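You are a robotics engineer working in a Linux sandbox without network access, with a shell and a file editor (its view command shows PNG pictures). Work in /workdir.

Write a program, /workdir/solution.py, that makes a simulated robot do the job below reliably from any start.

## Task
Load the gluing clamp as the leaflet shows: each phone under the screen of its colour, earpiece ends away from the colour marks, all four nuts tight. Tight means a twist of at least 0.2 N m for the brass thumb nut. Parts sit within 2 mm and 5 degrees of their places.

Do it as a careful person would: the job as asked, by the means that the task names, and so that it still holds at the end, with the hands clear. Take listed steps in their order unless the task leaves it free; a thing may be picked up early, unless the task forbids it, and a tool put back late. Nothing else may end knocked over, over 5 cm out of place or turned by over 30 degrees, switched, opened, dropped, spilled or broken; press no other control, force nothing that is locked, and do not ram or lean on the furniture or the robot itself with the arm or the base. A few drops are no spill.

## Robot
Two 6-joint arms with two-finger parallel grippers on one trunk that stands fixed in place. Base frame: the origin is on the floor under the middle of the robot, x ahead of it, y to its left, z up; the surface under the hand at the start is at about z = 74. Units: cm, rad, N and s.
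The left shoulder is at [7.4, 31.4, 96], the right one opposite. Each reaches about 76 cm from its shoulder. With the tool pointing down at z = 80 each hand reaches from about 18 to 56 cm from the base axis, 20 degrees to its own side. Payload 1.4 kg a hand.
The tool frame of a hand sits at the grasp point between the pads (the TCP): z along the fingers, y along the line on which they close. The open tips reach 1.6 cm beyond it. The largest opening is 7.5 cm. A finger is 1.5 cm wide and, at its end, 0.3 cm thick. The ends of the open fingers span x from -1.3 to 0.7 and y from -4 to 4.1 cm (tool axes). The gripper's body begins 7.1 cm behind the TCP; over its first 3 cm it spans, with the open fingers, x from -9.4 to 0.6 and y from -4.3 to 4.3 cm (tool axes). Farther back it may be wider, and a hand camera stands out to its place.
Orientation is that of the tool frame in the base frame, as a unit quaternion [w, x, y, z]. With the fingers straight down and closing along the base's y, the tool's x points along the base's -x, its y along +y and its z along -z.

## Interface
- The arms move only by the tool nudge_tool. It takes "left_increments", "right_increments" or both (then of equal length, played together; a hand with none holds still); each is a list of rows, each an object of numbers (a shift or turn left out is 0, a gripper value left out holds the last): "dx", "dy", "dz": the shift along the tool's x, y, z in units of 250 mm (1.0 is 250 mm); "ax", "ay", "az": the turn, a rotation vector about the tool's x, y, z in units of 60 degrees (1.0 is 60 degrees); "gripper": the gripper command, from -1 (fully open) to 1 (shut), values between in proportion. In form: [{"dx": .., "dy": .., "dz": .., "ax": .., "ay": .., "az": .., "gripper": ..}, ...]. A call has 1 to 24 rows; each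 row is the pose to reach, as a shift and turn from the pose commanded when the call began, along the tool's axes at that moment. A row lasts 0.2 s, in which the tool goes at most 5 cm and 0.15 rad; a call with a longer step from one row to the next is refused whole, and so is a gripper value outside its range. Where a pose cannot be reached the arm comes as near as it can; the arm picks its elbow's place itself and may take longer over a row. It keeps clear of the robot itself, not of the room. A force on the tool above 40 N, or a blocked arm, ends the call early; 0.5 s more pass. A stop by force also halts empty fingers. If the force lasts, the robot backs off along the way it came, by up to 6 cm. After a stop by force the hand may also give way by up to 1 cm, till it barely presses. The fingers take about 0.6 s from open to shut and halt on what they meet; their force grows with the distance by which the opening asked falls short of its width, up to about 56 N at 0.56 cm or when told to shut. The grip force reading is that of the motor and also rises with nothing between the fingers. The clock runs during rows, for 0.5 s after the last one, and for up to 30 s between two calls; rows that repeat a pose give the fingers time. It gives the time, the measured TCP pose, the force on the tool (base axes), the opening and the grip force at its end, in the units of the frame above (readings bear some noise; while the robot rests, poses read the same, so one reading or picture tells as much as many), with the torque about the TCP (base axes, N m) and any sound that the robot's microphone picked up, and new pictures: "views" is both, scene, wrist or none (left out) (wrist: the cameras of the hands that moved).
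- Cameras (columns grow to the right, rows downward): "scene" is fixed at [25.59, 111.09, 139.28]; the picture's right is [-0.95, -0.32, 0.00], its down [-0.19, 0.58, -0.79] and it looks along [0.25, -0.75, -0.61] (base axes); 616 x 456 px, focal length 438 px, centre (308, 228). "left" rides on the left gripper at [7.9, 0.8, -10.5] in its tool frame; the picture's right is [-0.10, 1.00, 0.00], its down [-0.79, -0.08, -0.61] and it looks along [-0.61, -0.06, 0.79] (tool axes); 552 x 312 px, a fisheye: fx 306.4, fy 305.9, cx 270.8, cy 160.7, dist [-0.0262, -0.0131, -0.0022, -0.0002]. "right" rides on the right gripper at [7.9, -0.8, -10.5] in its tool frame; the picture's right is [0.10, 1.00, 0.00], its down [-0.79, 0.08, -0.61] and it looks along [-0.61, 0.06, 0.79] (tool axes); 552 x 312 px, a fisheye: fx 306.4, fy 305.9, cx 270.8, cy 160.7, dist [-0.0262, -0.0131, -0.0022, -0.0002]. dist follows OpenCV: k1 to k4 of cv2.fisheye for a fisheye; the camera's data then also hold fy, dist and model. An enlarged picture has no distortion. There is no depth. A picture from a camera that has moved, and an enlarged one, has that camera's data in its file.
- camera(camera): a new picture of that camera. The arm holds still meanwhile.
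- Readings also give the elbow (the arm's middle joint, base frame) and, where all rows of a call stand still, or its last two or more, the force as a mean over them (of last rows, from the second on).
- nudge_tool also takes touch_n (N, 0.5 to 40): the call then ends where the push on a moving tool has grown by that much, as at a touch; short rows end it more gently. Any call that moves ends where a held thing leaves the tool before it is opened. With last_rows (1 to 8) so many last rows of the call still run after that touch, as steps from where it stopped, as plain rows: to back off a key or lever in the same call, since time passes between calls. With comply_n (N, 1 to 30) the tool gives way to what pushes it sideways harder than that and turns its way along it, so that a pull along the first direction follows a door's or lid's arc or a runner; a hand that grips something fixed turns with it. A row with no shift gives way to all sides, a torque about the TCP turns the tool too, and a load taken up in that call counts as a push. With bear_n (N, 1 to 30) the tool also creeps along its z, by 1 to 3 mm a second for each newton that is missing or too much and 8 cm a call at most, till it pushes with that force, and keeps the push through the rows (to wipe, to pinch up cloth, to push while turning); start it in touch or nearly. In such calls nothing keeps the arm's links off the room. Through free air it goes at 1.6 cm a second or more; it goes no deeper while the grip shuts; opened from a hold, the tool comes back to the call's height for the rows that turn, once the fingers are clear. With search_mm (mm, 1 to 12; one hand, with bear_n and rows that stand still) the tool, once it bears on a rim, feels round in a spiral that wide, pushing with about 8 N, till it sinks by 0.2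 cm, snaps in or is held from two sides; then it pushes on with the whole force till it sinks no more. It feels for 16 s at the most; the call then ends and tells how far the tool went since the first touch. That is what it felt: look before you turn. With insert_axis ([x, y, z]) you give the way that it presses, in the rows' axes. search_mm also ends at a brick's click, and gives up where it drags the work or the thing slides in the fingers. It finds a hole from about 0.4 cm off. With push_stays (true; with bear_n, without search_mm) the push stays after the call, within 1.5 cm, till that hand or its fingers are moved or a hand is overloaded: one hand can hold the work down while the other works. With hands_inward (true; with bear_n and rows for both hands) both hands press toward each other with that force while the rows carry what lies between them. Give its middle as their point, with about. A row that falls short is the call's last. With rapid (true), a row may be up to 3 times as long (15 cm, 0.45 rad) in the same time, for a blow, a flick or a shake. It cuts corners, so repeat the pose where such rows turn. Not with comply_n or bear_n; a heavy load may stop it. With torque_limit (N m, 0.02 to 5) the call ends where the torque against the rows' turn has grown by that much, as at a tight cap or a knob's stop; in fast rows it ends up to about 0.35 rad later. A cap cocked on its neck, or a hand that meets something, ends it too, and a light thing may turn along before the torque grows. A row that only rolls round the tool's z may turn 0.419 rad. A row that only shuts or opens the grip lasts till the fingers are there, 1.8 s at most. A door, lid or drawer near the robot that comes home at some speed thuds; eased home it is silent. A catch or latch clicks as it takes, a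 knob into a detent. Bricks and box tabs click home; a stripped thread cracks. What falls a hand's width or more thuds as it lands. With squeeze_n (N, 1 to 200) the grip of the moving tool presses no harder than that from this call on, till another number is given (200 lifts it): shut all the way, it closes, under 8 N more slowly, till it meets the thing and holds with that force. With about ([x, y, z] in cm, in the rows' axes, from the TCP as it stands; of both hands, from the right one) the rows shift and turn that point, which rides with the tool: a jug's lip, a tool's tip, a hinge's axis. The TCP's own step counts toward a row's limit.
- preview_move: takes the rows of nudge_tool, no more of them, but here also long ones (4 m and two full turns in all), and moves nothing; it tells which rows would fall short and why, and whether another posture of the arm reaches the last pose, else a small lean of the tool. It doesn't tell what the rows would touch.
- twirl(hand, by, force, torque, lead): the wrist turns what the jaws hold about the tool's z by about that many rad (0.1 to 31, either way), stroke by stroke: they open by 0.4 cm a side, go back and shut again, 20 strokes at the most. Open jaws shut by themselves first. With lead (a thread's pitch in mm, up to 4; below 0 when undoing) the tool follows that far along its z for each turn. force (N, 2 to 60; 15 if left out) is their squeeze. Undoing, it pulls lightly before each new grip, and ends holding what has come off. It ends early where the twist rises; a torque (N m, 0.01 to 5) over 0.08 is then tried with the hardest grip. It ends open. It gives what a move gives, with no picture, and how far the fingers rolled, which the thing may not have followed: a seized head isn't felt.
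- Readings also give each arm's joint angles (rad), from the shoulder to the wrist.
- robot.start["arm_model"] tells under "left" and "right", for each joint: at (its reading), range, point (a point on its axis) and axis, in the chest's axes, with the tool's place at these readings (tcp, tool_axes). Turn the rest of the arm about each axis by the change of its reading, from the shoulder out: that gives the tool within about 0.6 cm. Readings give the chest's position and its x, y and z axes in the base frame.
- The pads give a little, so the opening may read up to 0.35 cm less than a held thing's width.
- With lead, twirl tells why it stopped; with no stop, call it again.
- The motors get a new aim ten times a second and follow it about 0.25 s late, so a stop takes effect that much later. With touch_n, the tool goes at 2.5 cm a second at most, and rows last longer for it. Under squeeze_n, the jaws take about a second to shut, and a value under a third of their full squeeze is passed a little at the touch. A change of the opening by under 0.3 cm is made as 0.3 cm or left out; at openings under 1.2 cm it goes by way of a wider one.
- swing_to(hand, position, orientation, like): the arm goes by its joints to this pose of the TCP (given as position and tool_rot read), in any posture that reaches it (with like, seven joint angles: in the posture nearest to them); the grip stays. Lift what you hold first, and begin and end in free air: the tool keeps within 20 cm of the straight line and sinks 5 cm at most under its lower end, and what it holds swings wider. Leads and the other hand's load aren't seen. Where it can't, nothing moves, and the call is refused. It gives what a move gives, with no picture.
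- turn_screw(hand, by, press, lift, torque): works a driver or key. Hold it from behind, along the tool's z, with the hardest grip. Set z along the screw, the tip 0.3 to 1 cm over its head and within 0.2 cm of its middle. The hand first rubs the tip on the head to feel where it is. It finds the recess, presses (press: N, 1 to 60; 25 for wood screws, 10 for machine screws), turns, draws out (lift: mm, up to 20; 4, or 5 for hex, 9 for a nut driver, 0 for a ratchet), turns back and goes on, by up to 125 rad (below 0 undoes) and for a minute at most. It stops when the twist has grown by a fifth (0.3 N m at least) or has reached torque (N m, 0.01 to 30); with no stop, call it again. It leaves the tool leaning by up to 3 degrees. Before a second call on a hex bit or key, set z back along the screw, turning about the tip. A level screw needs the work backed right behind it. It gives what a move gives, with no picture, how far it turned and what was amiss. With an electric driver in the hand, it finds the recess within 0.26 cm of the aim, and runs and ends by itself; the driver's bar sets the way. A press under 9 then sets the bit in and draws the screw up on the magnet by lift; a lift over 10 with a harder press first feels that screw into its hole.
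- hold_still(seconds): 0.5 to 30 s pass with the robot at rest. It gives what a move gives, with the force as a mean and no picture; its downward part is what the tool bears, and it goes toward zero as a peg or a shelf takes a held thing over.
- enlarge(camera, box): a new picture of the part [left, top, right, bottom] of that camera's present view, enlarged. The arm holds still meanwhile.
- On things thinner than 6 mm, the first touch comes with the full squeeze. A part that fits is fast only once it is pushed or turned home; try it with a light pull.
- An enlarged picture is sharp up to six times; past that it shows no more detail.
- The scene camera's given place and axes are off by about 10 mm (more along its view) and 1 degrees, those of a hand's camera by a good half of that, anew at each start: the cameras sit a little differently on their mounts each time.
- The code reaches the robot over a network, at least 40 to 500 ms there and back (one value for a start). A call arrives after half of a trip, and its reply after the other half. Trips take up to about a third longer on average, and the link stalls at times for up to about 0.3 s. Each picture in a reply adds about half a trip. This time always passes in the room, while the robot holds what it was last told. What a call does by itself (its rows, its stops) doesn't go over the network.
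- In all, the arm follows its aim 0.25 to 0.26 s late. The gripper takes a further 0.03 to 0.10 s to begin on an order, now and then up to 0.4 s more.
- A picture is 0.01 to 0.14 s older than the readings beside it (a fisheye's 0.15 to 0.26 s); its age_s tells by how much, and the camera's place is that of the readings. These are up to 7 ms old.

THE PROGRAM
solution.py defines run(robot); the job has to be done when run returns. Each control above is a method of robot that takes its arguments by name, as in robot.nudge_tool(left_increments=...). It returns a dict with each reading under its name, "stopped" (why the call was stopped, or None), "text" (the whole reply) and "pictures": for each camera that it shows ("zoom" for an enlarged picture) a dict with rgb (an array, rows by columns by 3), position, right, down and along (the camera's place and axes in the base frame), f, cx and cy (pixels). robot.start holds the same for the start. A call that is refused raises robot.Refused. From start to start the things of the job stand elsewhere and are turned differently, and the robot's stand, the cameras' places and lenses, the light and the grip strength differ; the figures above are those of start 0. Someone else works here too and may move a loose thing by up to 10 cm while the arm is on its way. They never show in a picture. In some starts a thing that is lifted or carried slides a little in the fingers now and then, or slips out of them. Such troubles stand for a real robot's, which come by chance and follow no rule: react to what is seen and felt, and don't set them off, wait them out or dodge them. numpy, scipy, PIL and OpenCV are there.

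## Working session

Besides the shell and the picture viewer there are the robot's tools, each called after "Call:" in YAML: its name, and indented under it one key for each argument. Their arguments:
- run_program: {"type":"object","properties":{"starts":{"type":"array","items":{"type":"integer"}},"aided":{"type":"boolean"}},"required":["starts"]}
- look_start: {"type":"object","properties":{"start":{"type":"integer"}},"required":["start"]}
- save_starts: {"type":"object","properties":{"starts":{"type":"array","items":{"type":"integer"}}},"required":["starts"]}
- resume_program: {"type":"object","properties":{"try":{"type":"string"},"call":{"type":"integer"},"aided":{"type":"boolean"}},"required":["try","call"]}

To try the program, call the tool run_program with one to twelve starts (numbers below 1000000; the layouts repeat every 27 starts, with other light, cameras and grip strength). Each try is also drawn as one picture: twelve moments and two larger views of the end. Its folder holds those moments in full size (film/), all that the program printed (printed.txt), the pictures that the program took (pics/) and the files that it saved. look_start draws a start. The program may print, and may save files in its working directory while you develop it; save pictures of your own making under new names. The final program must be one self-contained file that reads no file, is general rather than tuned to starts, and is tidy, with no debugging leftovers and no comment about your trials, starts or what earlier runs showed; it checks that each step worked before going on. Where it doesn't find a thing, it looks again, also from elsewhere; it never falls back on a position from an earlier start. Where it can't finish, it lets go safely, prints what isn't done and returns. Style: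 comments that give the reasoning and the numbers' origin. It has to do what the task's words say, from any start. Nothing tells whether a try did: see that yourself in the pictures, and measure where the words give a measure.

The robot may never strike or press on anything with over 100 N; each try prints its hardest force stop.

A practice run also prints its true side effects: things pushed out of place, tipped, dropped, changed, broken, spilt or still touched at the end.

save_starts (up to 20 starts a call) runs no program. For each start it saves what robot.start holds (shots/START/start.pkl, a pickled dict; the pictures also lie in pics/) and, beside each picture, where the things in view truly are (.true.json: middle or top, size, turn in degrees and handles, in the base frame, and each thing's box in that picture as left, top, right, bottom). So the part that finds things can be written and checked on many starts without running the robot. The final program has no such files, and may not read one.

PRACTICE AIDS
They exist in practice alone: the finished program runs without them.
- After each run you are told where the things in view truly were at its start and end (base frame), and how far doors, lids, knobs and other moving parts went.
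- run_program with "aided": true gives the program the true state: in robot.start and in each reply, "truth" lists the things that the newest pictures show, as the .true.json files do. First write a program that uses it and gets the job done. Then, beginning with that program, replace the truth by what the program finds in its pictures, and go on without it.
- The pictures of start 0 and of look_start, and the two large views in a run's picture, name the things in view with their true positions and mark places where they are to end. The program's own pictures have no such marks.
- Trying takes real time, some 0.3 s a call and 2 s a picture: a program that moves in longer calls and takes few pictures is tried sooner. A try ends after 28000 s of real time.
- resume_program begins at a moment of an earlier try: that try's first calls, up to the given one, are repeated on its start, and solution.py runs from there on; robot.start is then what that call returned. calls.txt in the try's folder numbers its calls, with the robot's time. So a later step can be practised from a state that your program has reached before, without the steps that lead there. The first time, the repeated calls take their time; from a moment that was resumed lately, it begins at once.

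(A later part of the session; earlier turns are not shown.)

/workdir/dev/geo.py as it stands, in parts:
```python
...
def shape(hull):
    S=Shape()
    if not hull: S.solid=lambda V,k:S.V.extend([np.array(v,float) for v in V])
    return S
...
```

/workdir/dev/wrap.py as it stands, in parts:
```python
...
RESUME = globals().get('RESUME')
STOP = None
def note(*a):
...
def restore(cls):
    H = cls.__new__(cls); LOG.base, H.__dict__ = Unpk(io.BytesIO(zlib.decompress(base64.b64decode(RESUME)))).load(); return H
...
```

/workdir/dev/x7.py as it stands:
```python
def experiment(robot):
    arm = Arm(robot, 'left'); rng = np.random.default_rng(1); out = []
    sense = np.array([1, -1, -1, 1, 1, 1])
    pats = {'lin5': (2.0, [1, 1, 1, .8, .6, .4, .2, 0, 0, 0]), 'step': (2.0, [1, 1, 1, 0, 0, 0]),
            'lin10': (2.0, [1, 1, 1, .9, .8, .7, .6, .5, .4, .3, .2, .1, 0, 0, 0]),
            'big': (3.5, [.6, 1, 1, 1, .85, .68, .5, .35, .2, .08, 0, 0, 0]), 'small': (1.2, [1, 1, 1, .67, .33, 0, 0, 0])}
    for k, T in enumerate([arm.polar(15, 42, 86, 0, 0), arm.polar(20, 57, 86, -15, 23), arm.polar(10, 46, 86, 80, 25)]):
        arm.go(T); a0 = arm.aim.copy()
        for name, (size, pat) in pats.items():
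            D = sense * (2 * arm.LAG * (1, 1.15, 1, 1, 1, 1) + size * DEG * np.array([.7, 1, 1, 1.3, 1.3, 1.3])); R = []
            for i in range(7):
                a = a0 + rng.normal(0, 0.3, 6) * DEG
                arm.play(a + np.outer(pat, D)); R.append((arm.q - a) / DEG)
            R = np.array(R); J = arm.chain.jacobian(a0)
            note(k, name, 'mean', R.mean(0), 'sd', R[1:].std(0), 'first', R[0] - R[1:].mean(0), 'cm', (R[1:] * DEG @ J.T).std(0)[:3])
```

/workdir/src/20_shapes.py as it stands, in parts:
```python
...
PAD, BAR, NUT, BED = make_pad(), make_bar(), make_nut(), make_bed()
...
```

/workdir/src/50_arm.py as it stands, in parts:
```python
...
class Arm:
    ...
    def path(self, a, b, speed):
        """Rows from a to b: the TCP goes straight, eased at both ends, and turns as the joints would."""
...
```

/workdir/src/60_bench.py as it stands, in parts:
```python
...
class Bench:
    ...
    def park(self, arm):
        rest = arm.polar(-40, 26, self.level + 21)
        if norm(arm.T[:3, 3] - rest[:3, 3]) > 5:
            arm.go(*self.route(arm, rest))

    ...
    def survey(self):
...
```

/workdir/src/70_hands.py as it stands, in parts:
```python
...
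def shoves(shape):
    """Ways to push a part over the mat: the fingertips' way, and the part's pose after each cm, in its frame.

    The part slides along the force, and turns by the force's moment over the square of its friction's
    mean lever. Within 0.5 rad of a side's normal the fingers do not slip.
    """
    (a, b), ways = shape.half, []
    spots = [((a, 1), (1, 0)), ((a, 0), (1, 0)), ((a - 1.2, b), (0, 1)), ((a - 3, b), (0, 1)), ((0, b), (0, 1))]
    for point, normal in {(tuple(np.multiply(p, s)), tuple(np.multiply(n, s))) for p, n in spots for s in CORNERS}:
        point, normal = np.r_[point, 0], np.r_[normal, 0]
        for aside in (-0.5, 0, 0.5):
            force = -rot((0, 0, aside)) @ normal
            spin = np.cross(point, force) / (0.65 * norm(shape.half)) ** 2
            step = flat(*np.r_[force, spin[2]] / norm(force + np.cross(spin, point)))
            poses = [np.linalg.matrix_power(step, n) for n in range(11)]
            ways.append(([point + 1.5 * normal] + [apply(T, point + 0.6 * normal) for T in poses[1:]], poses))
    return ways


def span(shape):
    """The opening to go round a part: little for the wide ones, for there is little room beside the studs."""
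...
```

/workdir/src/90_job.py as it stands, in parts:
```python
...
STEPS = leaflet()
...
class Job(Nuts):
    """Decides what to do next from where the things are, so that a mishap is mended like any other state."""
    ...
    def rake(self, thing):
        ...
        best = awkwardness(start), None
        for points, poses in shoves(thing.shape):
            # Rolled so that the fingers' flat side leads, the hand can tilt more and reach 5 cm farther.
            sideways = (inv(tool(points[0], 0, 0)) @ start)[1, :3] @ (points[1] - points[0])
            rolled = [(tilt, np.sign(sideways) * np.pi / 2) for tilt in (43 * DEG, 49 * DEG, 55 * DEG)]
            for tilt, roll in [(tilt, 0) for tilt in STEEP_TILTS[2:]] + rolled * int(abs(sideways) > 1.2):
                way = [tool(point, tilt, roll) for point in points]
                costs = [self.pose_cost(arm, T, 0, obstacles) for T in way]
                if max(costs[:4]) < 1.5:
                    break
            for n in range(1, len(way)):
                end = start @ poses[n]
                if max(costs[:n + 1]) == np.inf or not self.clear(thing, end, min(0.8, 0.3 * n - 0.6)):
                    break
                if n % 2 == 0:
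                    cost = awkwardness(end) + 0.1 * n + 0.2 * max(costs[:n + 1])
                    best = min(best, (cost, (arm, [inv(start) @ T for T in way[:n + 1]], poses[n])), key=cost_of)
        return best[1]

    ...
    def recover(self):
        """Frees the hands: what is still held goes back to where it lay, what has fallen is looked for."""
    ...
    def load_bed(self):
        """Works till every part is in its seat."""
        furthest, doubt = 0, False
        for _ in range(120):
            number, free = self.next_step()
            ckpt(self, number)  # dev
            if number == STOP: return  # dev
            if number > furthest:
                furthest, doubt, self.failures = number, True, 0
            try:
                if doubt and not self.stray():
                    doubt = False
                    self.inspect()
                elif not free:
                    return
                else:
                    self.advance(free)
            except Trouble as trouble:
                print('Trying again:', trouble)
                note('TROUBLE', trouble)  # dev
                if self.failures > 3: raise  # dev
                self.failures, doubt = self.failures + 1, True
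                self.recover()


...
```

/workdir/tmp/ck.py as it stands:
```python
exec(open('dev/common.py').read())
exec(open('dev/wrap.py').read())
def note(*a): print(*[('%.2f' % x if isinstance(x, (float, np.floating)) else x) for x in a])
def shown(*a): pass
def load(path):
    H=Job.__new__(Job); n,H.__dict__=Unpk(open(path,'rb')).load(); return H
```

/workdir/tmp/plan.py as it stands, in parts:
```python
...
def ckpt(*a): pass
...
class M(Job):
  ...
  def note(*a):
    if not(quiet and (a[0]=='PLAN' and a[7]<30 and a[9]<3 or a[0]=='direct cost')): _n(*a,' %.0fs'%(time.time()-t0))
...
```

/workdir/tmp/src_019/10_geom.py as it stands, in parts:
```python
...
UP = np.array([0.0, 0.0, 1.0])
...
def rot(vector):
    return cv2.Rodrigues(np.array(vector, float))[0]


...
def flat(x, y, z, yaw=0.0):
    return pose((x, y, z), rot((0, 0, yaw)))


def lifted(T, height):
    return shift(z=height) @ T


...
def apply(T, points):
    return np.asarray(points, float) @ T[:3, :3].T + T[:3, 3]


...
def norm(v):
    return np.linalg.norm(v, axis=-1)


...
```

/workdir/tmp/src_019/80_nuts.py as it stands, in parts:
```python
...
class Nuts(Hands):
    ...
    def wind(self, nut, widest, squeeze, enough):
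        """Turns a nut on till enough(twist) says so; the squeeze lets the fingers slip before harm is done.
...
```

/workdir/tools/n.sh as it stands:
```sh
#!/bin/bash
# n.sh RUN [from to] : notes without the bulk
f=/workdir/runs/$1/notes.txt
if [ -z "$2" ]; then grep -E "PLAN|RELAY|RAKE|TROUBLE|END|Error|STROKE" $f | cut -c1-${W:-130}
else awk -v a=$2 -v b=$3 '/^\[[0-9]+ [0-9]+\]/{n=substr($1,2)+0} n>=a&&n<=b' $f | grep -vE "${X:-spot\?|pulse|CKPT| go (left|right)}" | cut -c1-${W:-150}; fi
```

```bash
cd /workdir; (timeout 550 python3 tmp/plan.py q 9 13 2 > tmp/o1 2>&1 &  timeout 550 python3 tmp/plan.py q 12 6 7 > tmp/o2 2>&1; wait); grep -hE "==|RAKE|FAIL|Error|STROKE|bar" tmp/o1 tmp/o2 | cut -c1-190
```

```text
== start 9 [51.7 30.0] [('bar', array([39.5, 30.0]), 90), ('bar', array([34.9, 30.0]), 90)] []
RAKE left pad [58.7 72.4 75.2] 130.00 by [ 3.0 -3.6  0.0  0.0  0.0 61.8] from [ 7.1  1.0 -0.6] 10 43.00  1s
STROKE [-3.6 13.3  5.7] -12.71 0.00 [ 85.9 -85.9]  4s
STROKE [  3.6 -13.3   5.7] -12.10 16.00 [ 85.9 -85.9]  4s
STROKE [ -3.6 -13.3   5.7] -12.71 0.00 [ 85.9 -85.9]  4s
STROKE [ 3.6 13.3  5.7] -12.10 16.00 [ 85.9 -85.9]  4s
== start 13 [56.7 25.0] [('bar', array([44.5, 25.0]), 90), ('bar', array([39.9, 25.0]), 90)] []
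RAKE left pad [59.3 67.2 75.2] 127.00 by [ 2.8 -3.8  0.0  0.0  0.0 61.8] from [ 7.1  1.0 -0.6] 10 39.00  1s
PLAN bar [39.9 25.0 75.4] to [3.6 0.0 3.5] hold [-1.4  0.0  0.8] 23.00 roll 8.00  2s
STROKE [ 3.6 13.3  5.7] -9.81 29.00 [ 57.3 -57.3]  3s
STROKE [  3.6 -13.3   5.7] -8.80 34.00 [ 50.1 -50.1]  3s
STROKE [-3.6 13.3  5.7] -12.62 8.00 [ 85.9 -85.9]  3s
STROKE [ -3.6 -13.3   5.7] -12.34 8.00 [ 85.9 -85.9]  3s
== start 2 [56.7 20.0] [('bar', array([44.5, 20.0]), 90), ('bar', array([39.9, 20.0]), 90)] []
RAKE left pad [55.1 64.1 75.2] 118.00 by [-7.1 -3.8  0.0  0.0  0.0  0.0] from [ 0.0 -4.1 -0.6] 8 39.00  2s
PLAN bar [39.9 20.0 75.4] to [3.6 0.0 3.5] hold [-1.3  0.0  0.7] 29.00 roll 8.00  3s
STROKE [  3.6 -13.3   5.7] -8.14 39.00 [ 50.1 -50.1]  4s
STROKE [-3.6 13.3  5.7] -12.62 8.00 [ 85.9 -85.9]  4s
STROKE [ -3.6 -13.3   5.7] -11.05 23.00 [ 71.6 -71.6]  4s
STROKE [ 3.6 13.3  5.7] -10.13 29.00 [ 64.5 -64.5]  4s
== start 12 [61.7 15.0] [('bar', array([49.5, 15.0]), 90), ('bar', array([44.9, 15.0]), 90)] []
RAKE left pad [65.8 59.9 75.2] -41.00 by [-7.9  4.0  0.0  0.0  0.0 31.7] from [ 7.1  1.0 -0.6] 10 49.00  2s
PLAN bar [49.5 15.0 75.4] to [-3.6  0.0  3.5] hold [-1.3  0.0  0.7] 29.00 roll 4.00  4s
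PLAN bar [44.9 15.0 75.4] to [3.6 0.0 3.5] hold [-1.1  0.0  0.7] 34.00 roll 18.00  4s
STROKE [-3.6 13.3  5.7] -11.17 23.00 [ 71.6 -71.6]  5s
STROKE [  3.6 -13.3   5.7] -4.70 47.00 [ 28.6 -28.6]  5s
STROKE [ -3.6 -13.3   5.7] -8.02 39.00 [ 50.1 -50.1]  5s
STROKE [ 3.6 13.3  5.7] -8.00 39.00 [ 50.1 -50.1]  5s
== start 6 [56.7 15.0] [('bar', array([44.5, 15.0]), 90), ('bar', array([39.9, 15.0]), 90)] []
RAKE left pad [57.5 58.8 75.2] -74.00 by [-7.7 -2.2  0.0  0.0  0.0  0.0] from [ 0.0  4.1 -0.6] 8 34.00  4s
RAKE right platen [ 62.3 -29.4  75.2] 86.00 by [-6.0  0.4  0.0  0.0  0.0  0.0] from [-0.0 -4.2 -0.6] 6 29.00  8s
PLAN bar [39.9 15.0 75.4] to [3.6 0.0 3.5] hold [-1.3  0.0  0.7] 29.00 roll 8.00  8s
STROKE [ -3.6 -13.3   5.7] -9.81 29.00 [ 57.3 -57.3]  9s
STROKE [  3.6 -13.3   5.7] -7.14 43.00 [ 43.0 -43.0]  9s
STROKE [-3.6 13.3  5.7] -12.62 8.00 [ 85.9 -85.9]  9s
STROKE [ 3.6 13.3  5.7] -10.16 29.00 [ 64.5 -64.5]  9s
== start 7 [51.7 20.0] [('bar', array([39.5, 20.0]), 90), ('bar', array([34.9, 20.0]), 90)] []
RAKE left pad [55.4 61.7 75.2] 144.00 by [-4.7 -6.5  0.0  0.0  0.0  0.0] from [ 0.0 -4.1 -0.6] 8 34.00  4s
STROKE [-3.6 13.3  5.7] -12.71 0.00 [ 85.9 -85.9]  5s
STROKE [  3.6 -13.3   5.7] -10.05 29.00 [ 64.5 -64.5]  5s
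STROKE [ 3.6 13.3  5.7] -12.62 8.00 [ 85.9 -85.9]  5s
STROKE [ -3.6 -13.3   5.7] -12.62 8.00 [ 85.9 -85.9]  5s
```

```bash
cd /workdir; python3 - <<'E'
import sys; sys.path.insert(0,'tools'); from ed import *
cut(70,"        for aside in (-0.5, 0, 0.5):","    return ways\n\n\ndef span",'''        for aside in (-0.4, 0, 0.4):
            force = -rot((0, 0, aside)) @ normal
            spin = np.cross(point, force) / (0.65 * norm(shape.half)) ** 2
            step = flat(*np.r_[force, spin[2]] / norm(force + np.cross(spin, point)))
            poses = [np.linalg.matrix_power(step, n) for n in (0, *range(11))]
            ways.append(([point + 1.6 * normal] + [apply(T, point + 0.25 * normal) for T in poses[1:]], poses))
''')
sub(70,"Within 0.5 rad of a side's","Within 0.4 rad of a side's")
sub(90,"min(0.8, 0.3 * n - 0.6)","min(0.8, 0.3 * n - 0.9)")
sub(90,"if n % 2 == 0:","if n % 2 and n > 1:")
sub(90,"if max(costs[:4]) < 1.5:","if max(costs[:5]) < 1.5:")
E
cat > dev/x8.py <<'E'
def experiment(robot):
    STEPS[:] = [[(BAR, lifted(seat, -2.3)) for _, seat in STEPS[4]], STEPS[5]]
    if RESUME: J = restore(Job)
    else:
        J = Job(robot); J.survey()
    try: J.load_bed()
    except Trouble as e:
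        note('GIVE UP', e); J.recover(); J.failures = 0
        J.things = [t for t in J.things if t.shape is not BAR or t.seat is not None]
        if len(STEPS) == 2:
            del STEPS[0]; J.load_bed()
    ckpt(J, 'loaded')
    for nut in [t for t in J.things if t.shape is NUT]:
        seen = []
        try: J.wind(nut, 3.0, 10, lambda tw: seen.append(tw) or len(seen) >= 4)
        except Trouble as e: note('TROUBLE', e); J.recover()
    J.park(J.left)
E
sed -i 's/if self.failures > 3: raise  # dev/if self.failures > MOST: raise  # dev/' src/90_job.py; sed -i 's/^STOP = None/STOP = None; MOST = 3/' dev/wrap.py; sed -i 's/^def experiment(robot):/MOST = 1\ndef experiment(robot):/' dev/x8.py; echo "MOST=3" >> tmp/ck.py
timeout 300 python3 tmp/plan.py q 9 12 | grep -E "RAKE|FAIL|Error" | cut -c1-150; tools/build.sh dev/x8.py
```

```text
RAKE left pad [58.7 72.4 75.2] 130.00 by [ 3.6 -3.7  0.0  0.0  0.0 59.6] from [ 7.2  1.0 -0.6] 11 43.00  1s
RAKE left pad [62.3 68.7 75.2] -170.11 by [-0.1 -2.3  0.0  0.0  0.0 27.6] from [ 2.6 -4.2 -0.6] 5 47.00  2s
RAKE left pad [65.8 59.9 75.2] -41.00 by [ 3.1 -2.9  0.0  0.0  0.0 47.7] from [-7.2 -1.0 -0.6] 9 39.00  2s
2010 solution.py
```

Call:
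run_program:
  starts: [1,9,6,12]

```text
start 1: the program ran to its end; ended at 1047 s after 495 calls; force stops 0; side effects: none; picture: runs/021_start1/film.png
truly, at the start (base frame, cm): gluing clamp bed middle [46.7, 15.0, 77.6], turned -90.0 degrees; open white phone middle [32.1, 45.0, 74.8], turned -90.0 degrees; white replacement screen middle [32.1, -6.0, 75.4], turned -90.0 degrees; orange foam pad middle [48.3, 60.5, 74.8], turned 34.0 degrees; black platen middle [48.3, -6.0, 74.8], turned -90.0 degrees; open gold phone middle [32.1, 36.0, 74.8], turned -90.0 degrees; gold replacement screen middle [32.1, -24.0, 75.4], turned -90.0 degrees; orange foam pad middle [53.1, 49.2, 74.8], turned -81.0 degrees; black platen middle [46.1, -17.8, 74.8], turned 104.0 degrees; open blue phone middle [31.4, 57.3, 74.8], turned 46.0 degrees; blue replacement screen middle [32.1, -15.0, 75.4], turned -90.0 degrees; orange foam pad middle [47.9, 39.7, 74.8], turned -67.0 degrees; black platen middle [49.2, -30.6, 74.8], turned -120.0 degrees; red clamp bar middle [34.5, 15.0, 74.9], turned -90.0 degrees; red clamp bar middle [29.9, 15.0, 74.9], turned -90.0 degrees; brass thumb nut middle [22.2, 21.6, 74.7], turned -7.0 degrees
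truly, at the end (base frame, cm): gluing clamp bed middle [46.7, 15.0, 77.6], turned -90.0 degrees; open white phone middle [32.1, 45.0, 74.8], turned -90.0 degrees; white replacement screen middle [32.1, -6.0, 75.4], turned -90.0 degrees; orange foam pad middle [48.3, 60.5, 74.8], turned 34.0 degrees; black platen middle [48.3, -6.0, 74.8], turned -90.0 degrees; open gold phone middle [32.1, 36.0, 74.8], turned -90.0 degrees; gold replacement screen middle [32.1, -24.0, 75.4], turned -90.0 degrees; orange foam pad middle [53.1, 49.2, 74.8], turned -81.0 degrees; black platen middle [46.1, -17.8, 74.8], turned 104.0 degrees; open blue phone middle [31.4, 57.3, 74.8], turned 46.0 degrees; blue replacement screen middle [32.1, -15.0, 75.4], turned -90.0 degrees; orange foam pad middle [47.9, 39.7, 74.8], turned -67.0 degrees; black platen middle [49.2, -30.6, 74.8], turned -120.0 degrees; red clamp bar middle [43.1, 14.9, 76.5], turned -90.0 degrees; red clamp bar middle [50.3, 15.0, 76.5], turned -90.0 degrees; brass thumb nut middle [43.1, 28.3, 80.8], turned 64.0 degrees
Trying again: the nut does not lie between the fingers as planned
Trying again: a nut is not found
Trying again: a nut is not found
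Trying again: the left arm stopped: ["row 3 (row 3: the arm would meet the robot's body; short by 0.9 cm and 0.14 rad)"]
Trying again: the left arm stopped: ["row 2 (row 2: the arm would meet the robot's body; short by 0.4 cm and 0.035 rad)"]
Trying again: the left arm stopped: ["row 2 (row 2: the arm would meet the robot's body; short by 0.7 cm and 0.052 rad)"]
CRASH Trouble('the left arm stopped: ["row 2 (row 2: the arm would meet the robot\'s body; short by 0.7 cm and 0.052 rad)"]')

start 9: the program ran to its end; ended at 998 s after 619 calls; force stops 0; side effects: cure nut1 is still touched; picture: runs/021_start9/film.png
truly, at the start (base frame, cm): gluing clamp bed middle [51.7, 30.0, 77.6], turned -90.0 degrees; open white phone middle [37.1, 60.0, 74.8], turned -90.0 degrees; white replacement screen middle [37.1, 9.0, 75.4], turned -90.0 degrees; orange foam pad middle [58.7, 72.4, 74.8], turned 40.0 degrees; black platen middle [53.3, 9.0, 74.8], turned -90.0 degrees; open gold phone middle [37.1, 51.0, 74.8], turned -90.0 degrees; gold replacement screen middle [37.1, -9.0, 75.4], turned -90.0 degrees; orange foam pad middle [53.3, 60.0, 74.8], turned -90.0 degrees; black platen middle [53.3, 0.0, 74.8], turned -90.0 degrees; open blue phone middle [37.1, 69.0, 74.8], turned -90.0 degrees; blue replacement screen middle [37.1, 0.0, 75.4], turned -90.0 degrees; orange foam pad middle [53.3, 51.0, 74.8], turned -90.0 degrees; black platen middle [53.6, -12.6, 74.8], turned -177.0 degrees; red clamp bar middle [39.5, 30.0, 74.9], turned -90.0 degrees; red clamp bar middle [34.9, 30.0, 74.9], turned -90.0 degrees; brass thumb nut middle [28.1, 12.6, 75.1], turned 18.0 degrees
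truly, at the end (base frame, cm): gluing clamp bed middle [51.7, 30.0, 77.6], turned -90.0 degrees; open white phone middle [37.1, 60.0, 74.8], turned -90.0 degrees; white replacement screen middle [37.1, 9.0, 75.4], turned -90.0 degrees; orange foam pad middle [58.7, 72.4, 74.8], turned 40.0 degrees; black platen middle [53.3, 9.0, 74.8], turned -90.0 degrees; open gold phone middle [37.1, 51.0, 74.8], turned -90.0 degrees; gold replacement screen middle [37.1, -9.0, 75.4], turned -90.0 degrees; orange foam pad middle [53.3, 60.0, 74.8], turned -90.0 degrees; black platen middle [53.3, 0.0, 74.8], turned -90.0 degrees; open blue phone middle [37.1, 69.0, 74.8], turned -90.0 degrees; blue replacement screen middle [37.1, 0.0, 75.4], turned -90.0 degrees; orange foam pad middle [53.3, 51.0, 74.8], turned -90.0 degrees; black platen middle [53.6, -12.6, 74.8], turned -177.0 degrees; red clamp bar middle [48.2, 30.1, 79.7], turned -90.0 degrees; red clamp bar middle [48.2, 30.1, 80.7], turned -90.0 degrees; brass thumb nut middle [28.4, 14.2, 75.6], turned -12.0 degrees
Trying again: the bar was not where it had been seen
Trying again: the bar was not where it had been seen
Trying again: a bar is not found
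Trying again: the left arm stopped: ["row 1 (row 1: the arm would meet the robot's body; short by 0.6 cm and 0.0 rad)"]
Trying again: the nut is not made out in the fingers
While laying it back: the nut is not made out in the fingers
Trying again: the nut does not land in its place
CRASH Trouble('the nut does not land in its place')

start 6: the program ran to its end; ended at 672 s after 386 calls; force stops 0; side effects: none; picture: runs/021_start6/film.png
truly, at the start (base frame, cm): gluing clamp bed middle [56.7, 15.0, 77.6], turned -90.0 degrees; open white phone middle [42.1, 45.0, 74.8], turned -90.0 degrees; white replacement screen middle [42.1, -6.0, 75.4], turned -90.0 degrees; orange foam pad middle [57.5, 58.8, 74.8], turned -164.0 degrees; black platen middle [58.3, -6.0, 74.8], turned -90.0 degrees; open gold phone middle [42.1, 36.0, 74.8], turned -90.0 degrees; gold replacement screen middle [42.1, -24.0, 75.4], turned -90.0 degrees; orange foam pad middle [58.3, 45.0, 74.8], turned -90.0 degrees; black platen middle [64.8, -14.4, 74.8], turned 98.0 degrees; open blue phone middle [44.0, 59.7, 74.8], turned 108.0 degrees; blue replacement screen middle [42.1, -15.0, 75.4], turned -90.0 degrees; orange foam pad middle [58.3, 36.0, 74.8], turned -90.0 degrees; black platen middle [62.3, -29.4, 74.8], turned -4.0 degrees; red clamp bar middle [44.5, 15.0, 74.9], turned -90.0 degrees; red clamp bar middle [39.9, 15.0, 74.9], turned -90.0 degrees; brass thumb nut middle [32.1, 38.5, 74.9], turned 172.0 degrees
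truly, at the end (base frame, cm): gluing clamp bed middle [56.7, 15.0, 77.6], turned -90.0 degrees; open white phone middle [42.1, 45.0, 74.8], turned -90.0 degrees; white replacement screen middle [42.1, -6.0, 75.4], turned -90.0 degrees; orange foam pad middle [57.5, 58.8, 74.8], turned -164.0 degrees; black platen middle [58.3, -6.0, 74.8], turned -90.0 degrees; open gold phone middle [42.1, 36.0, 74.8], turned -90.0 degrees; gold replacement screen middle [42.1, -24.0, 75.4], turned -90.0 degrees; orange foam pad middle [58.3, 45.0, 74.8], turned -90.0 degrees; black platen middle [64.8, -14.4, 74.8], turned 98.0 degrees; open blue phone middle [44.0, 59.7, 74.8], turned 108.0 degrees; blue replacement screen middle [42.1, -15.0, 75.4], turned -90.0 degrees; orange foam pad middle [58.3, 36.0, 74.8], turned -90.0 degrees; black platen middle [62.3, -29.4, 74.8], turned -4.0 degrees; red clamp bar middle [53.1, 15.0, 76.5], turned -90.0 degrees; red clamp bar middle [60.3, 15.0, 76.5], turned -90.0 degrees; brass thumb nut middle [31.7, 38.3, 75.0], turned 164.0 degrees
Trying again: the nut was not where it had been seen
Trying again: the nut does not lie between the fingers as planned
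Trying again: the nut does not lie between the fingers as planned
Trying again: the nut does not lie between the fingers as planned
Trying again: the nut does not lie between the fingers as planned
Trying again: the nut does not lie between the fingers as planned
CRASH Trouble('the nut does not lie between the fingers as planned')

start 12: the program ran to its end; ended at 1068 s after 506 calls; force stops 0; side effects: cure nut3 is still touched; picture: runs/021_start12/film.png
truly, at the start (base frame, cm): gluing clamp bed middle [61.7, 15.0, 77.6], turned -90.0 degrees; open white phone middle [47.1, 45.0, 74.8], turned -90.0 degrees; white replacement screen middle [47.1, -6.0, 75.4], turned -90.0 degrees; orange foam pad middle [65.8, 59.9, 74.8], turned -131.0 degrees; black platen middle [63.3, -6.0, 74.8], turned -90.0 degrees; open gold phone middle [47.1, 36.0, 74.8], turned -90.0 degrees; gold replacement screen middle [47.1, -24.0, 75.4], turned -90.0 degrees; orange foam pad middle [63.3, 45.0, 74.8], turned -90.0 degrees; black platen middle [66.1, -14.4, 74.8], turned 94.0 degrees; open blue phone middle [47.1, 58.2, 74.8], turned 4.0 degrees; blue replacement screen middle [47.1, -15.0, 75.4], turned -90.0 degrees; orange foam pad middle [63.3, 36.0, 74.8], turned -90.0 degrees; black platen middle [54.4, -31.9, 74.7], turned -75.0 degrees; red clamp bar middle [49.5, 15.0, 74.9], turned -90.0 degrees; red clamp bar middle [44.9, 15.0, 74.9], turned -90.0 degrees; brass thumb nut middle [38.2, 28.2, 75.1], turned -99.0 degrees
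truly, at the end (base frame, cm): gluing clamp bed middle [61.7, 15.0, 77.6], turned -90.0 degrees; open white phone middle [47.1, 45.0, 74.8], turned -90.0 degrees; white replacement screen middle [47.1, -6.0, 75.4], turned -90.0 degrees; orange foam pad middle [65.8, 59.9, 74.8], turned -131.0 degrees; black platen middle [63.3, -6.0, 74.8], turned -90.0 degrees; open gold phone middle [47.1, 36.0, 74.8], turned -90.0 degrees; gold replacement screen middle [47.1, -24.0, 75.4], turned -90.0 degrees; orange foam pad middle [63.3, 45.0, 74.8], turned -90.0 degrees; black platen middle [66.1, -14.4, 74.8], turned 94.0 degrees; open blue phone middle [47.1, 58.2, 74.8], turned 4.0 degrees; blue replacement screen middle [47.1, -15.0, 75.4], turned -90.0 degrees; orange foam pad middle [63.3, 36.0, 74.8], turned -90.0 degrees; black platen middle [54.4, -31.9, 74.7], turned -75.0 degrees; red clamp bar middle [58.1, 15.0, 76.5], turned -90.0 degrees; red clamp bar middle [67.8, 15.0, 76.7], turned -90.0 degrees; brass thumb nut middle [38.2, 28.2, 75.1], turned -99.0 degrees
Trying again: no hold is found for the bar
Trying again: a bar is not found
Trying again: a bar is not found
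Trying again: the bed is not made out
Trying again: the bed is not made out
Trying again: the nut is not made out in the fingers
CRASH Trouble('the nut is not made out in the fingers')
```

```bash
cd /workdir; for r in 1 9 6 12; do echo == $r; grep -E "PLAN|RELAY|RAKE|TROUBLE|END|Error|STROKE|CHECK|GIVE" runs/021_start$r/notes.txt | cut -c1-125; done
```

```text
== 1
[80 233] PLAN bar [35.41 13.83 75.26] to [-3.60  0.00  1.22] hold [-1.43  0.00  0.82] 23.00 roll 0.00
[120 313] CHECK bar [ 0.04 -0.33 -0.04  0.57  0.46  0.02]
[121 315] PLAN bar [30.79 14.04 75.30] to [3.60 0.00 1.22] hold [-1.43  0.00  0.82] 23.00 roll 0.81
[172 388] CHECK bar [-0.00  0.33  0.11  0.25 -0.74  0.09]
[173 391] PLAN nut [25.86 -0.46 75.73] to [ 3.60 13.30  5.70] hold [-0.57  0.00  0.70] 8.00 roll 0.00
[218 461] CHECK nut [-0.05  0.01  0.10 -0.12  0.18 -0.00]
[219 464] PLAN nut [24.90 28.00 75.70] to [  3.60 -13.30   5.70] hold [-0.23 -0.84  0.62] 23.00 roll 0.00
[246 511] CHECK nut [-0.02  0.01 -0.03 -0.15  0.44 -0.00]
[247 514] PLAN nut [23.40 21.27 75.25] to [-3.60 13.30  5.70] hold [-0.35 -0.20  0.70] 0.00 roll 0.00
[249 519] RELAY left nut [23.76 21.10 74.82] to [34.78 22.81 75.38] 1.00 hold [ 0.28 -0.08  0.50] 23.00
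[251 524] PLAN nut [23.62 21.09 75.32] to [-3.60 13.30  5.70] hold [-0.40  0.00  0.70] 0.00 roll 0.00
[253 529] RELAY left nut [23.80 21.14 74.92] to [34.78 22.81 75.38] 16.00 hold [ 0.25 -0.15  0.50] 23.00
[255 534] PLAN nut [23.65 21.07 75.33] to [-3.60 13.30  5.70] hold [-0.40  0.00  0.70] 0.00 roll 0.00
[262 547] TROUBLE the nut does not lie between the fingers as planned
[264 552] PLAN nut [23.55 21.02 75.43] to [-3.60 13.30  5.70] hold [0.00 0.40 0.70] 0.00 roll 0.00
[292 598] CHECK nut [-0.08  0.00  0.12  0.29  0.82  0.00]
[365 760] TROUBLE a nut is not found
[436 921] TROUBLE a nut is not found
[436 921] GIVE UP a nut is not found
[484 1032] RELAY left nut [24.03 39.36 75.52] to [34.25 14.03 75.65] -29.45 hold [0.29 0.00 0.50] 23.00
[487 1037] TROUBLE the left arm stopped: ["row 3 (row 3: the arm would meet the robot's body; short by 0.9 cm and 0.14 rad)"]
[487 1037] RELAY left nut [24.03 39.36 75.52] to [34.67 23.02 75.62] -53.76 hold [0.29 0.00 0.50] 23.00
[491 1042] TROUBLE the left arm stopped: ["row 2 (row 2: the arm would meet the robot's body; short by 0.4 cm and 0.035 rad)"
[491 1042] RELAY left nut [24.03 39.36 75.52] to [34.25 14.03 75.65] -29.45 hold [0.29 0.00 0.50] 23.00
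[495 1047] TROUBLE the left arm stopped: ["row 2 (row 2: the arm would meet the robot's body; short by 0.7 cm and 0.052 rad)"
[495 1047] END real 1135 cpu 194
== 9
[51 157] PLAN bar [41.53 28.00 75.44] to [-3.60  0.00  1.22] hold [1.43 0.00 0.82] 23.00 roll 0.00
[191 334] PLAN bar [50.24 27.57 76.98] to [-3.60  0.00  1.22] hold [1.43 0.00 0.82] 23.00 roll 0.39
[193 335] PLAN bar [38.45 25.07 76.95] to [-3.60  0.00  1.22] hold [1.43 0.00 0.82] 23.00 roll 0.39
[195 340] PLAN bar [36.89 28.23 75.45] to [-3.60  0.00  1.22] hold [1.43 0.00 0.82] 23.00 roll 0.39
[273 442] PLAN bar [50.20 27.52 77.00] to [-3.60  0.00  1.22] hold [1.43 0.00 0.82] 23.00 roll 0.37
[288 473] TROUBLE the bar was not where it had been seen
[288 473] PLAN bar [30.58 34.16 77.53] to [-3.60  0.00  1.22] hold [1.43 0.00 0.82] 23.00 roll 0.37
[305 512] TROUBLE the bar was not where it had been seen
[375 661] TROUBLE a bar is not found
[375 661] GIVE UP a bar is not found
[375 661] PLAN nut [33.09 34.47 75.86] to [ 3.60 13.30  5.70] hold [-0.73  0.00  0.67] 16.00 roll 0.00
[405 705] CHECK nut [-0.02  0.01  0.06 -0.07  0.11 -0.00]
[406 708] PLAN nut [29.30 10.79 75.53] to [  3.60 -13.30   5.70] hold [-0.62 -0.62  0.62] 23.00 roll 0.00
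[410 716] TROUBLE the left arm stopped: ["row 1 (row 1: the arm would meet the robot's body; short by 0.6 cm and 0.0 rad)"]
[413 721] PLAN nut [28.00  2.53 75.64] to [  3.60 -13.30   5.70] hold [0.44 0.76 0.62] 23.00 roll 0.00
[466 798] CHECK nut [-0.04  0.01 -0.03  0.22  0.35  0.00]
[467 802] PLAN nut [29.30 10.79 75.53] to [-3.60 13.30  5.70] hold [-0.49 -0.28  0.70] 8.00 roll 0.00
[478 819] TROUBLE the nut is not made out in the fingers
[497 855] PLAN nut [29.19 29.70 75.44] to [-3.60 13.30  5.70] hold [-0.55  0.15  0.70] 8.00 roll 0.00
[619 998] TROUBLE the nut does not land in its place
[619 998] END real 1236 cpu 172
== 6
[68 181] PLAN bar [44.62 14.06 74.96] to [-3.60  0.00  1.22] hold [-1.43  0.00  0.82] 23.00 roll 0.00
[101 241] CHECK bar [ 0.03 -0.10 -0.08  0.42 -0.12  0.07]
[102 243] PLAN bar [39.94 14.20 75.02] to [3.60 0.00 1.22] hold [-1.12  0.00  0.68] 34.00 roll 7.49
[218 397] CHECK bar [-0.04 -0.29 -0.10  0.43 -0.08 -0.03]
[219 399] PLAN nut [35.14 17.85 75.60] to [ 3.60 13.30  5.70] hold [-0.87  0.00  0.62] 23.00 roll 0.00
[259 453] CHECK nut [-0.02  0.01  0.05 -0.29  0.53 -0.00]
[260 455] PLAN nut [34.83  7.92 75.20] to [  3.60 -13.30   5.70] hold [-0.76 -0.76  0.48] 34.00 roll 0.00
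[268 474] TROUBLE the nut was not where it had been seen
[270 476] PLAN nut [34.82  8.16 75.80] to [  3.60 -13.30   5.70] hold [-1.04 -0.28  0.48] 34.00 roll 0.00
[280 491] TROUBLE the nut does not lie between the fingers as planned
[282 495] PLAN nut [34.73  8.14 75.84] to [  3.60 -13.30   5.70] hold [-0.76 -0.76  0.48] 34.00 roll 0.00
[291 510] TROUBLE the nut does not lie between the fingers as planned
[291 510] GIVE UP the nut does not lie between the fingers as planned
[293 515] PLAN nut [34.67  8.07 75.83] to [  3.60 -13.30   5.70] hold [-1.08  0.00  0.48] 34.00 roll 0.00
[301 529] TROUBLE the nut does not lie between the fingers as planned
[303 533] PLAN nut [34.89  8.17 75.79] to [  3.60 -13.30   5.70] hold [-0.54  0.93  0.48] 34.00 roll 0.00
[311 549] TROUBLE the nut does not lie between the fingers as planned
[313 553] PLAN nut [32.65 -5.75 75.66] to [  3.60 -13.30   5.70] hold [0.00 1.08 0.48] 34.00 roll 0.00
[344 597] CHECK nut [ 0.14 -0.08 -0.11  0.09  0.02  0.00]
[345 600] PLAN nut [32.66 38.12 75.19] to [-3.60 13.30  5.70] hold [-0.28  0.49  0.70] 8.00 roll 0.00
[347 605] PLAN nut [34.90  8.16 75.85] to [-3.60 13.30  5.70] hold [0.40 0.40 0.70] 8.00 roll 0.00
[373 644] CHECK nut [-0.10  0.00  0.12  0.27 -0.16 -0.00]
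[374 647] PLAN nut [32.84 37.91 75.06] to [ -3.60 -13.30   5.70] hold [-0.00 -0.87  0.62] 23.00 roll 0.00
[377 654] PLAN nut [32.42 38.06 75.54] to [ -3.60 -13.30   5.70] hold [-0.44  0.76  0.62] 23.00 roll 0.00
[386 672] TROUBLE the nut does not lie between the fingers as planned
[386 672] END real 806 cpu 145
== 12
[48 148] PLAN bar [48.92 15.35 74.99] to [-3.60  0.00  1.22] hold [-1.26  0.00  0.75] 29.00 roll 4.00
[131 270] CHECK bar [ 0.04 -0.39 -0.18  0.59  0.23  0.00]
[132 273] PLAN bar [44.26 15.24 74.79] to [3.60 0.00 1.22] hold [-0.12  0.00  0.68] 34.00 roll 15.86
[273 573] TROUBLE no hold is found for the bar
[356 759] TROUBLE a bar is not found
[425 913] TROUBLE a bar is not found
[425 913] GIVE UP a bar is not found
[425 913] PLAN nut [37.69 13.56 75.31] to [ 3.60 13.30  5.70] hold [-0.99  0.00  0.55] 29.00 roll 0.00
[429 926] PLAN nut [37.88 13.10 75.98] to [ 3.60 13.30  5.70] hold [-0.99  0.00  0.55] 29.00 roll 0.00
[442 947] TROUBLE the bed is not made out
[455 972] PLAN nut [37.58 13.42 75.87] to [ 3.60 13.30  5.70] hold [-0.70  0.70  0.55] 29.00 roll 0.00
[457 976] PLAN nut [38.82  7.63 75.03] to [ 3.60 13.30  5.70] hold [-0.86  0.49  0.55] 29.00 roll 0.00
[459 981] PLAN nut [40.52  0.19 75.54] to [ 3.60 13.30  5.70] hold [-0.26  0.95  0.55] 29.00 roll 0.00
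[461 987] PLAN nut [36.65 13.48 75.79] to [ 3.60 13.30  5.70] hold [-0.99  0.00  0.55] 29.00 roll 0.00
[481 1022] TROUBLE the bed is not made out
[493 1046] PLAN nut [38.68  7.34 75.79] to [ 3.60 13.30  5.70] hold [-0.70  0.70  0.55] 29.00 roll 0.00
[506 1068] TROUBLE the nut is not made out in the fingers
[506 1068] END real 1118 cpu 206
```

```bash
cd /workdir; W=150 X='spot\?|pulse|CKPT| go (left|right)|  bed|  held' tools/n.sh 021_start9 60 192 | cut -c1-125 | head -100
```

```text
[60 171] gripped 2.16 49.80 [-0.05 -0.10 -0.00 -0.01 -0.00 -0.00]
[62 173] carry at 84.12
[64 177] miss [-0.30 -0.28  1.88 -0.27  0.30  0.13]
[65 181] hop [ 0.10  0.91 -0.67  0.66  0.00  0.15] [-0.10 -0.07 -0.40] [-0.00 -0.64 -0.14 -0.15 -0.03  0.16] [0.38 1.49 1.07 
[71 187] miss [ 0.10  0.27  0.63  0.07 -0.19 -0.01]
[74 190] miss [ 0.16 -0.06  0.65 -0.37 -0.16 -0.01]
[76 191] miss [ 0.21 -0.12  0.64 -0.32 -0.34 -0.05]
[77 194] lower 1.44 3.75 [-0.27  0.03 -0.84  0.00  0.02  0.00] [-3.0, 0.9, 3.9]
[78 194] miss [-0.04  0.21 -0.19 -0.13  0.60  0.03]
[80 198] hop [-0.01  0.33 -0.18  0.21 -0.02  0.00] [-0.06  0.00 -0.17] [ 0.00 -0.80 -0.05 -0.26 -0.02  0.16] [0.38 1.45 1.09 
[81 198] miss [ 0.27 -0.32  0.82  0.22 -0.91 -0.10]
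[84 205] hop [ 0.04  0.13  0.15 -0.13  0.17  0.18] [-0.04  0.02 -0.15] [-0.02 -0.87 -0.13 -0.19 -0.10  0.07] [0.39 1.44 1.07 
[85 205] miss [ 0.28  0.21  0.85 -0.06 -1.21  0.11]
[88 208] miss [ 0.27 -0.16  0.85 -0.40 -1.11  0.10]
[89 210] lower 1.65 3.97 [-0.35  0.04 -1.03  0.00  0.03 -0.00] [-2.4, -0.4, 3.0]
[90 210] miss [-0.07 -0.12 -0.19  0.05  0.08  0.12]
[92 212] miss [-0.06 -0.24 -0.18  0.17  0.09  0.13]
[94 216] hop [ 0.09 -0.40  0.57 -0.16  0.05  0.11] [-0.15 -0.05  0.05] [-0.06 -0.67 -0.41 -0.11 -0.13  0.02] [0.40 1.48 1.00 
[100 223] miss [ 0.28  0.20  1.05  0.15 -1.70 -0.13]
[102 225] miss [ 0.30 -0.21  1.06 -0.43 -1.50 -0.14]
[106 229] miss [ 0.33 -0.07  1.10  0.41 -1.56 -0.10]
[107 231] lower 1.90 4.35 [-0.45 -0.05 -1.32  0.00  0.03 -0.00] [-3.2, 0.2, 2.3]
[108 231] miss [-0.11 -0.12 -0.18  0.22  0.15 -0.09]
[110 233] miss [-0.11 -0.03 -0.18  0.13  0.13 -0.09]
[112 238] hop [ 0.02  0.06 -0.02  0.15 -0.13 -0.15] [-0.08 -0.05 -0.04] [-0.07 -0.70 -0.40 -0.19 -0.07  0.09] [0.40 1.48 1.01
[116 242] miss [ 0.34  0.11  0.94 -0.12 -1.28  0.17]
[120 246] miss [ 0.32 -0.19  0.96 -0.37 -1.17  0.13]
[124 250] miss [ 0.29  0.29  0.96  0.35 -1.33  0.14]
[125 253] lower 1.76 4.16 [-0.40  0.01 -1.22  0.00  0.03  0.00] [-1.6, 0.1, 1.5]
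[126 253] miss [-0.09  0.10 -0.17  0.09  0.68  0.23]
[128 254] miss [-0.09  0.45 -0.20 -0.24  0.52  0.27]
[130 259] hop [-0.02  0.15 -0.25  0.08  0.00  0.21] [ 0.09  0.01 -0.00] [-0.06 -0.77 -0.28 -0.23 -0.07 -0.01] [0.40 1.46 1.04
[133 261] miss [ 0.28 -0.30  0.98  0.32 -1.03  0.08]
[135 267] hop [ 0.03 -0.34  0.45 -0.16  0.18  0.09] [-0.09  0.04  0.07] [-0.08 -0.60 -0.50 -0.15 -0.16 -0.06] [0.40 1.50 0.98
[142 274] miss [ 0.31 -0.18  1.13  0.25 -1.61  0.00]
[147 279] miss [ 0.34  0.16  1.14  0.41 -1.82  0.03]
[148 282] lower 1.94 4.43 [-0.43  0.01 -1.38  0.00  0.03  0.00] [-4.6, -0.1, 2.2]
[149 282] miss [-0.10  0.00 -0.19  0.09  0.20  0.04]
[151 283] miss [-0.10 -0.07 -0.18  0.14  0.21  0.03]
[153 288] hop [ 0.08 -0.09  0.10 -0.07 -0.02 -0.06] [-0.01 -0.06  0.02] [-0.12 -0.56 -0.55 -0.11 -0.15 -0.03] [0.41 1.51 0.97
[159 294] miss [ 0.27 -0.09  1.03  0.08 -1.26  0.21]
[163 298] miss [ 0.37 -0.02  1.04  0.37 -1.37  0.18]
[164 301] lower 1.84 4.30 [-0.40  0.02 -1.27 -0.00  0.03 -0.00] [-2.6, 0.7, 3.5]
[165 301] miss [-0.02  0.26 -0.19 -0.04  0.30  0.25]
[167 305] hop [-0.14 -0.02  0.31 -0.06 -0.16 -0.19] [-0.16  0.07 -0.12] [-0.05 -0.55 -0.71 -0.08 -0.07  0.06] [0.40 1.51 0.93
[172 310] miss [ 0.28 -0.08  0.87  0.03 -1.33 -0.06]
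[181 320] miss [ 0.30  0.24  0.90  0.30 -1.49 -0.07]
[184 323] miss [ 0.30 -0.17  0.91 -0.28 -1.37 -0.12]
[185 326] lower 1.71 4.13 [-0.38  0.05 -1.74  0.00  0.04  0.00] [-2.5, -0.1, -0.4]
[186 326] miss [-0.08 -0.22 -0.79 -0.28  0.46  0.01]
[191 334] direct cost 0.00
[191 334] PLAN bar [50.24 27.57 76.98] to [-3.60  0.00  1.22] hold [1.43 0.00 0.82] 23.00 roll 0.39
```

```bash
cd /workdir; W=150 X='spot\?|CKPT' tools/n.sh 021_start9 186 192 | cut -c1-150; W=150 X='spot\?|CKPT' tools/n.sh 021_start9 116 124 | cut -c1-130; python3 tools/ov.py 021_start9 4 0.7 116 120 124 126 184 186:192
```

```text
[186 326]   held 0.79 0.98 165 [-0.00 -0.05  0.00 -0.00 -0.00  0.00] [0.01 0.21 0.02]
[186 326]   bed 0.78 324 [-0.03  0.04 -0.04  0.00  0.00  0.00] [0.01 0.01 0.01]
[186 326] miss [-0.08 -0.22 -0.79 -0.28  0.46  0.01]
[188 330] go left [0.03 0.85 1.43 0.96 2.01 1.57] miss [-0.00 -2.53 -2.38  4.73  0.04 -0.03] [0.14 0.00 2.85]
[191 334] go left [0.03 0.79 1.37 1.08 2.01 1.57] miss [ 0.05 -0.28 -0.35 -0.11  0.06 -0.05] [ 0.31 -0.04  0.35]
[191 334] direct cost 0.00
[191 334] PLAN bar [50.24 27.57 76.98] to [-3.60  0.00  1.22] hold [1.43 0.00 0.82] 23.00 roll 0.39
[192 335] go left [0.07 0.79 1.37 1.09 2.02 1.62] miss [ 0.05 -0.34 -0.08 -0.00 -0.25  0.19] [ 0.14 -0.13  0.28]
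[116 242]   held 0.90 0.99 188 [ 0.01  0.22 -0.01 -0.00 -0.00  0.00] [0.01 0.19 0.02]
[116 242]   bed 0.87 376 [ 0.03  0.10  0.05 -0.00 -0.00  0.00] [0.01 0.01 0.01]
[116 242] miss [ 0.34  0.11  0.94 -0.12 -1.28  0.17]
[117 243] pulse [ 0.00  0.00  0.00  0.00 -0.37 -0.00] [-0.01  0.06 -0.08  0.03 -0.34  0.03]
[118 244] pulse [ 0.00  0.00  0.00  0.11 -0.00 -0.00] [ 0.04 -0.01 -0.00  0.28 -0.04 -0.03]
[119 246] pulse [ 0.00  0.00  0.00 -0.16  0.00 -0.00] [-0.04 -0.03 -0.01 -0.15  0.00  0.04]
[120 246]   held 0.88 0.99 184 [-0.01 -0.19  0.01  0.00  0.00 -0.00] [0.01 0.18 0.02]
[120 246]   bed 0.81 349 [-0.01  0.02  0.01  0.00  0.00  0.00] [0.01 0.01 0.01]
[120 246] miss [ 0.32 -0.19  0.96 -0.37 -1.17  0.13]
[121 248] pulse [ 0.00  0.00  0.00  0.00  0.61 -0.00] [ 0.03  0.01 -0.02 -0.04  0.41 -0.02]
[122 249] pulse [ 0.00  0.00  0.00  0.10  0.27 -0.00] [ 0.09 -0.01  0.03  0.06  0.07  0.10]
[123 250] pulse [ 0.00  0.00  0.00  0.00  0.41 -0.00] [-0.04 -0.02 -0.00  0.02  0.41 -0.05]
[124 250]   held 0.91 0.92 191 [ 0.01  0.19 -0.01 -0.00 -0.00  0.00] [0.01 0.18 0.02]
[124 250]   bed 0.80 341 [ 0.02 -0.08 -0.00 -0.00 -0.00 -0.00] [0.01 0.01 0.01]
[124 250] miss [ 0.29  0.29  0.96  0.35 -1.33  0.14]
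```

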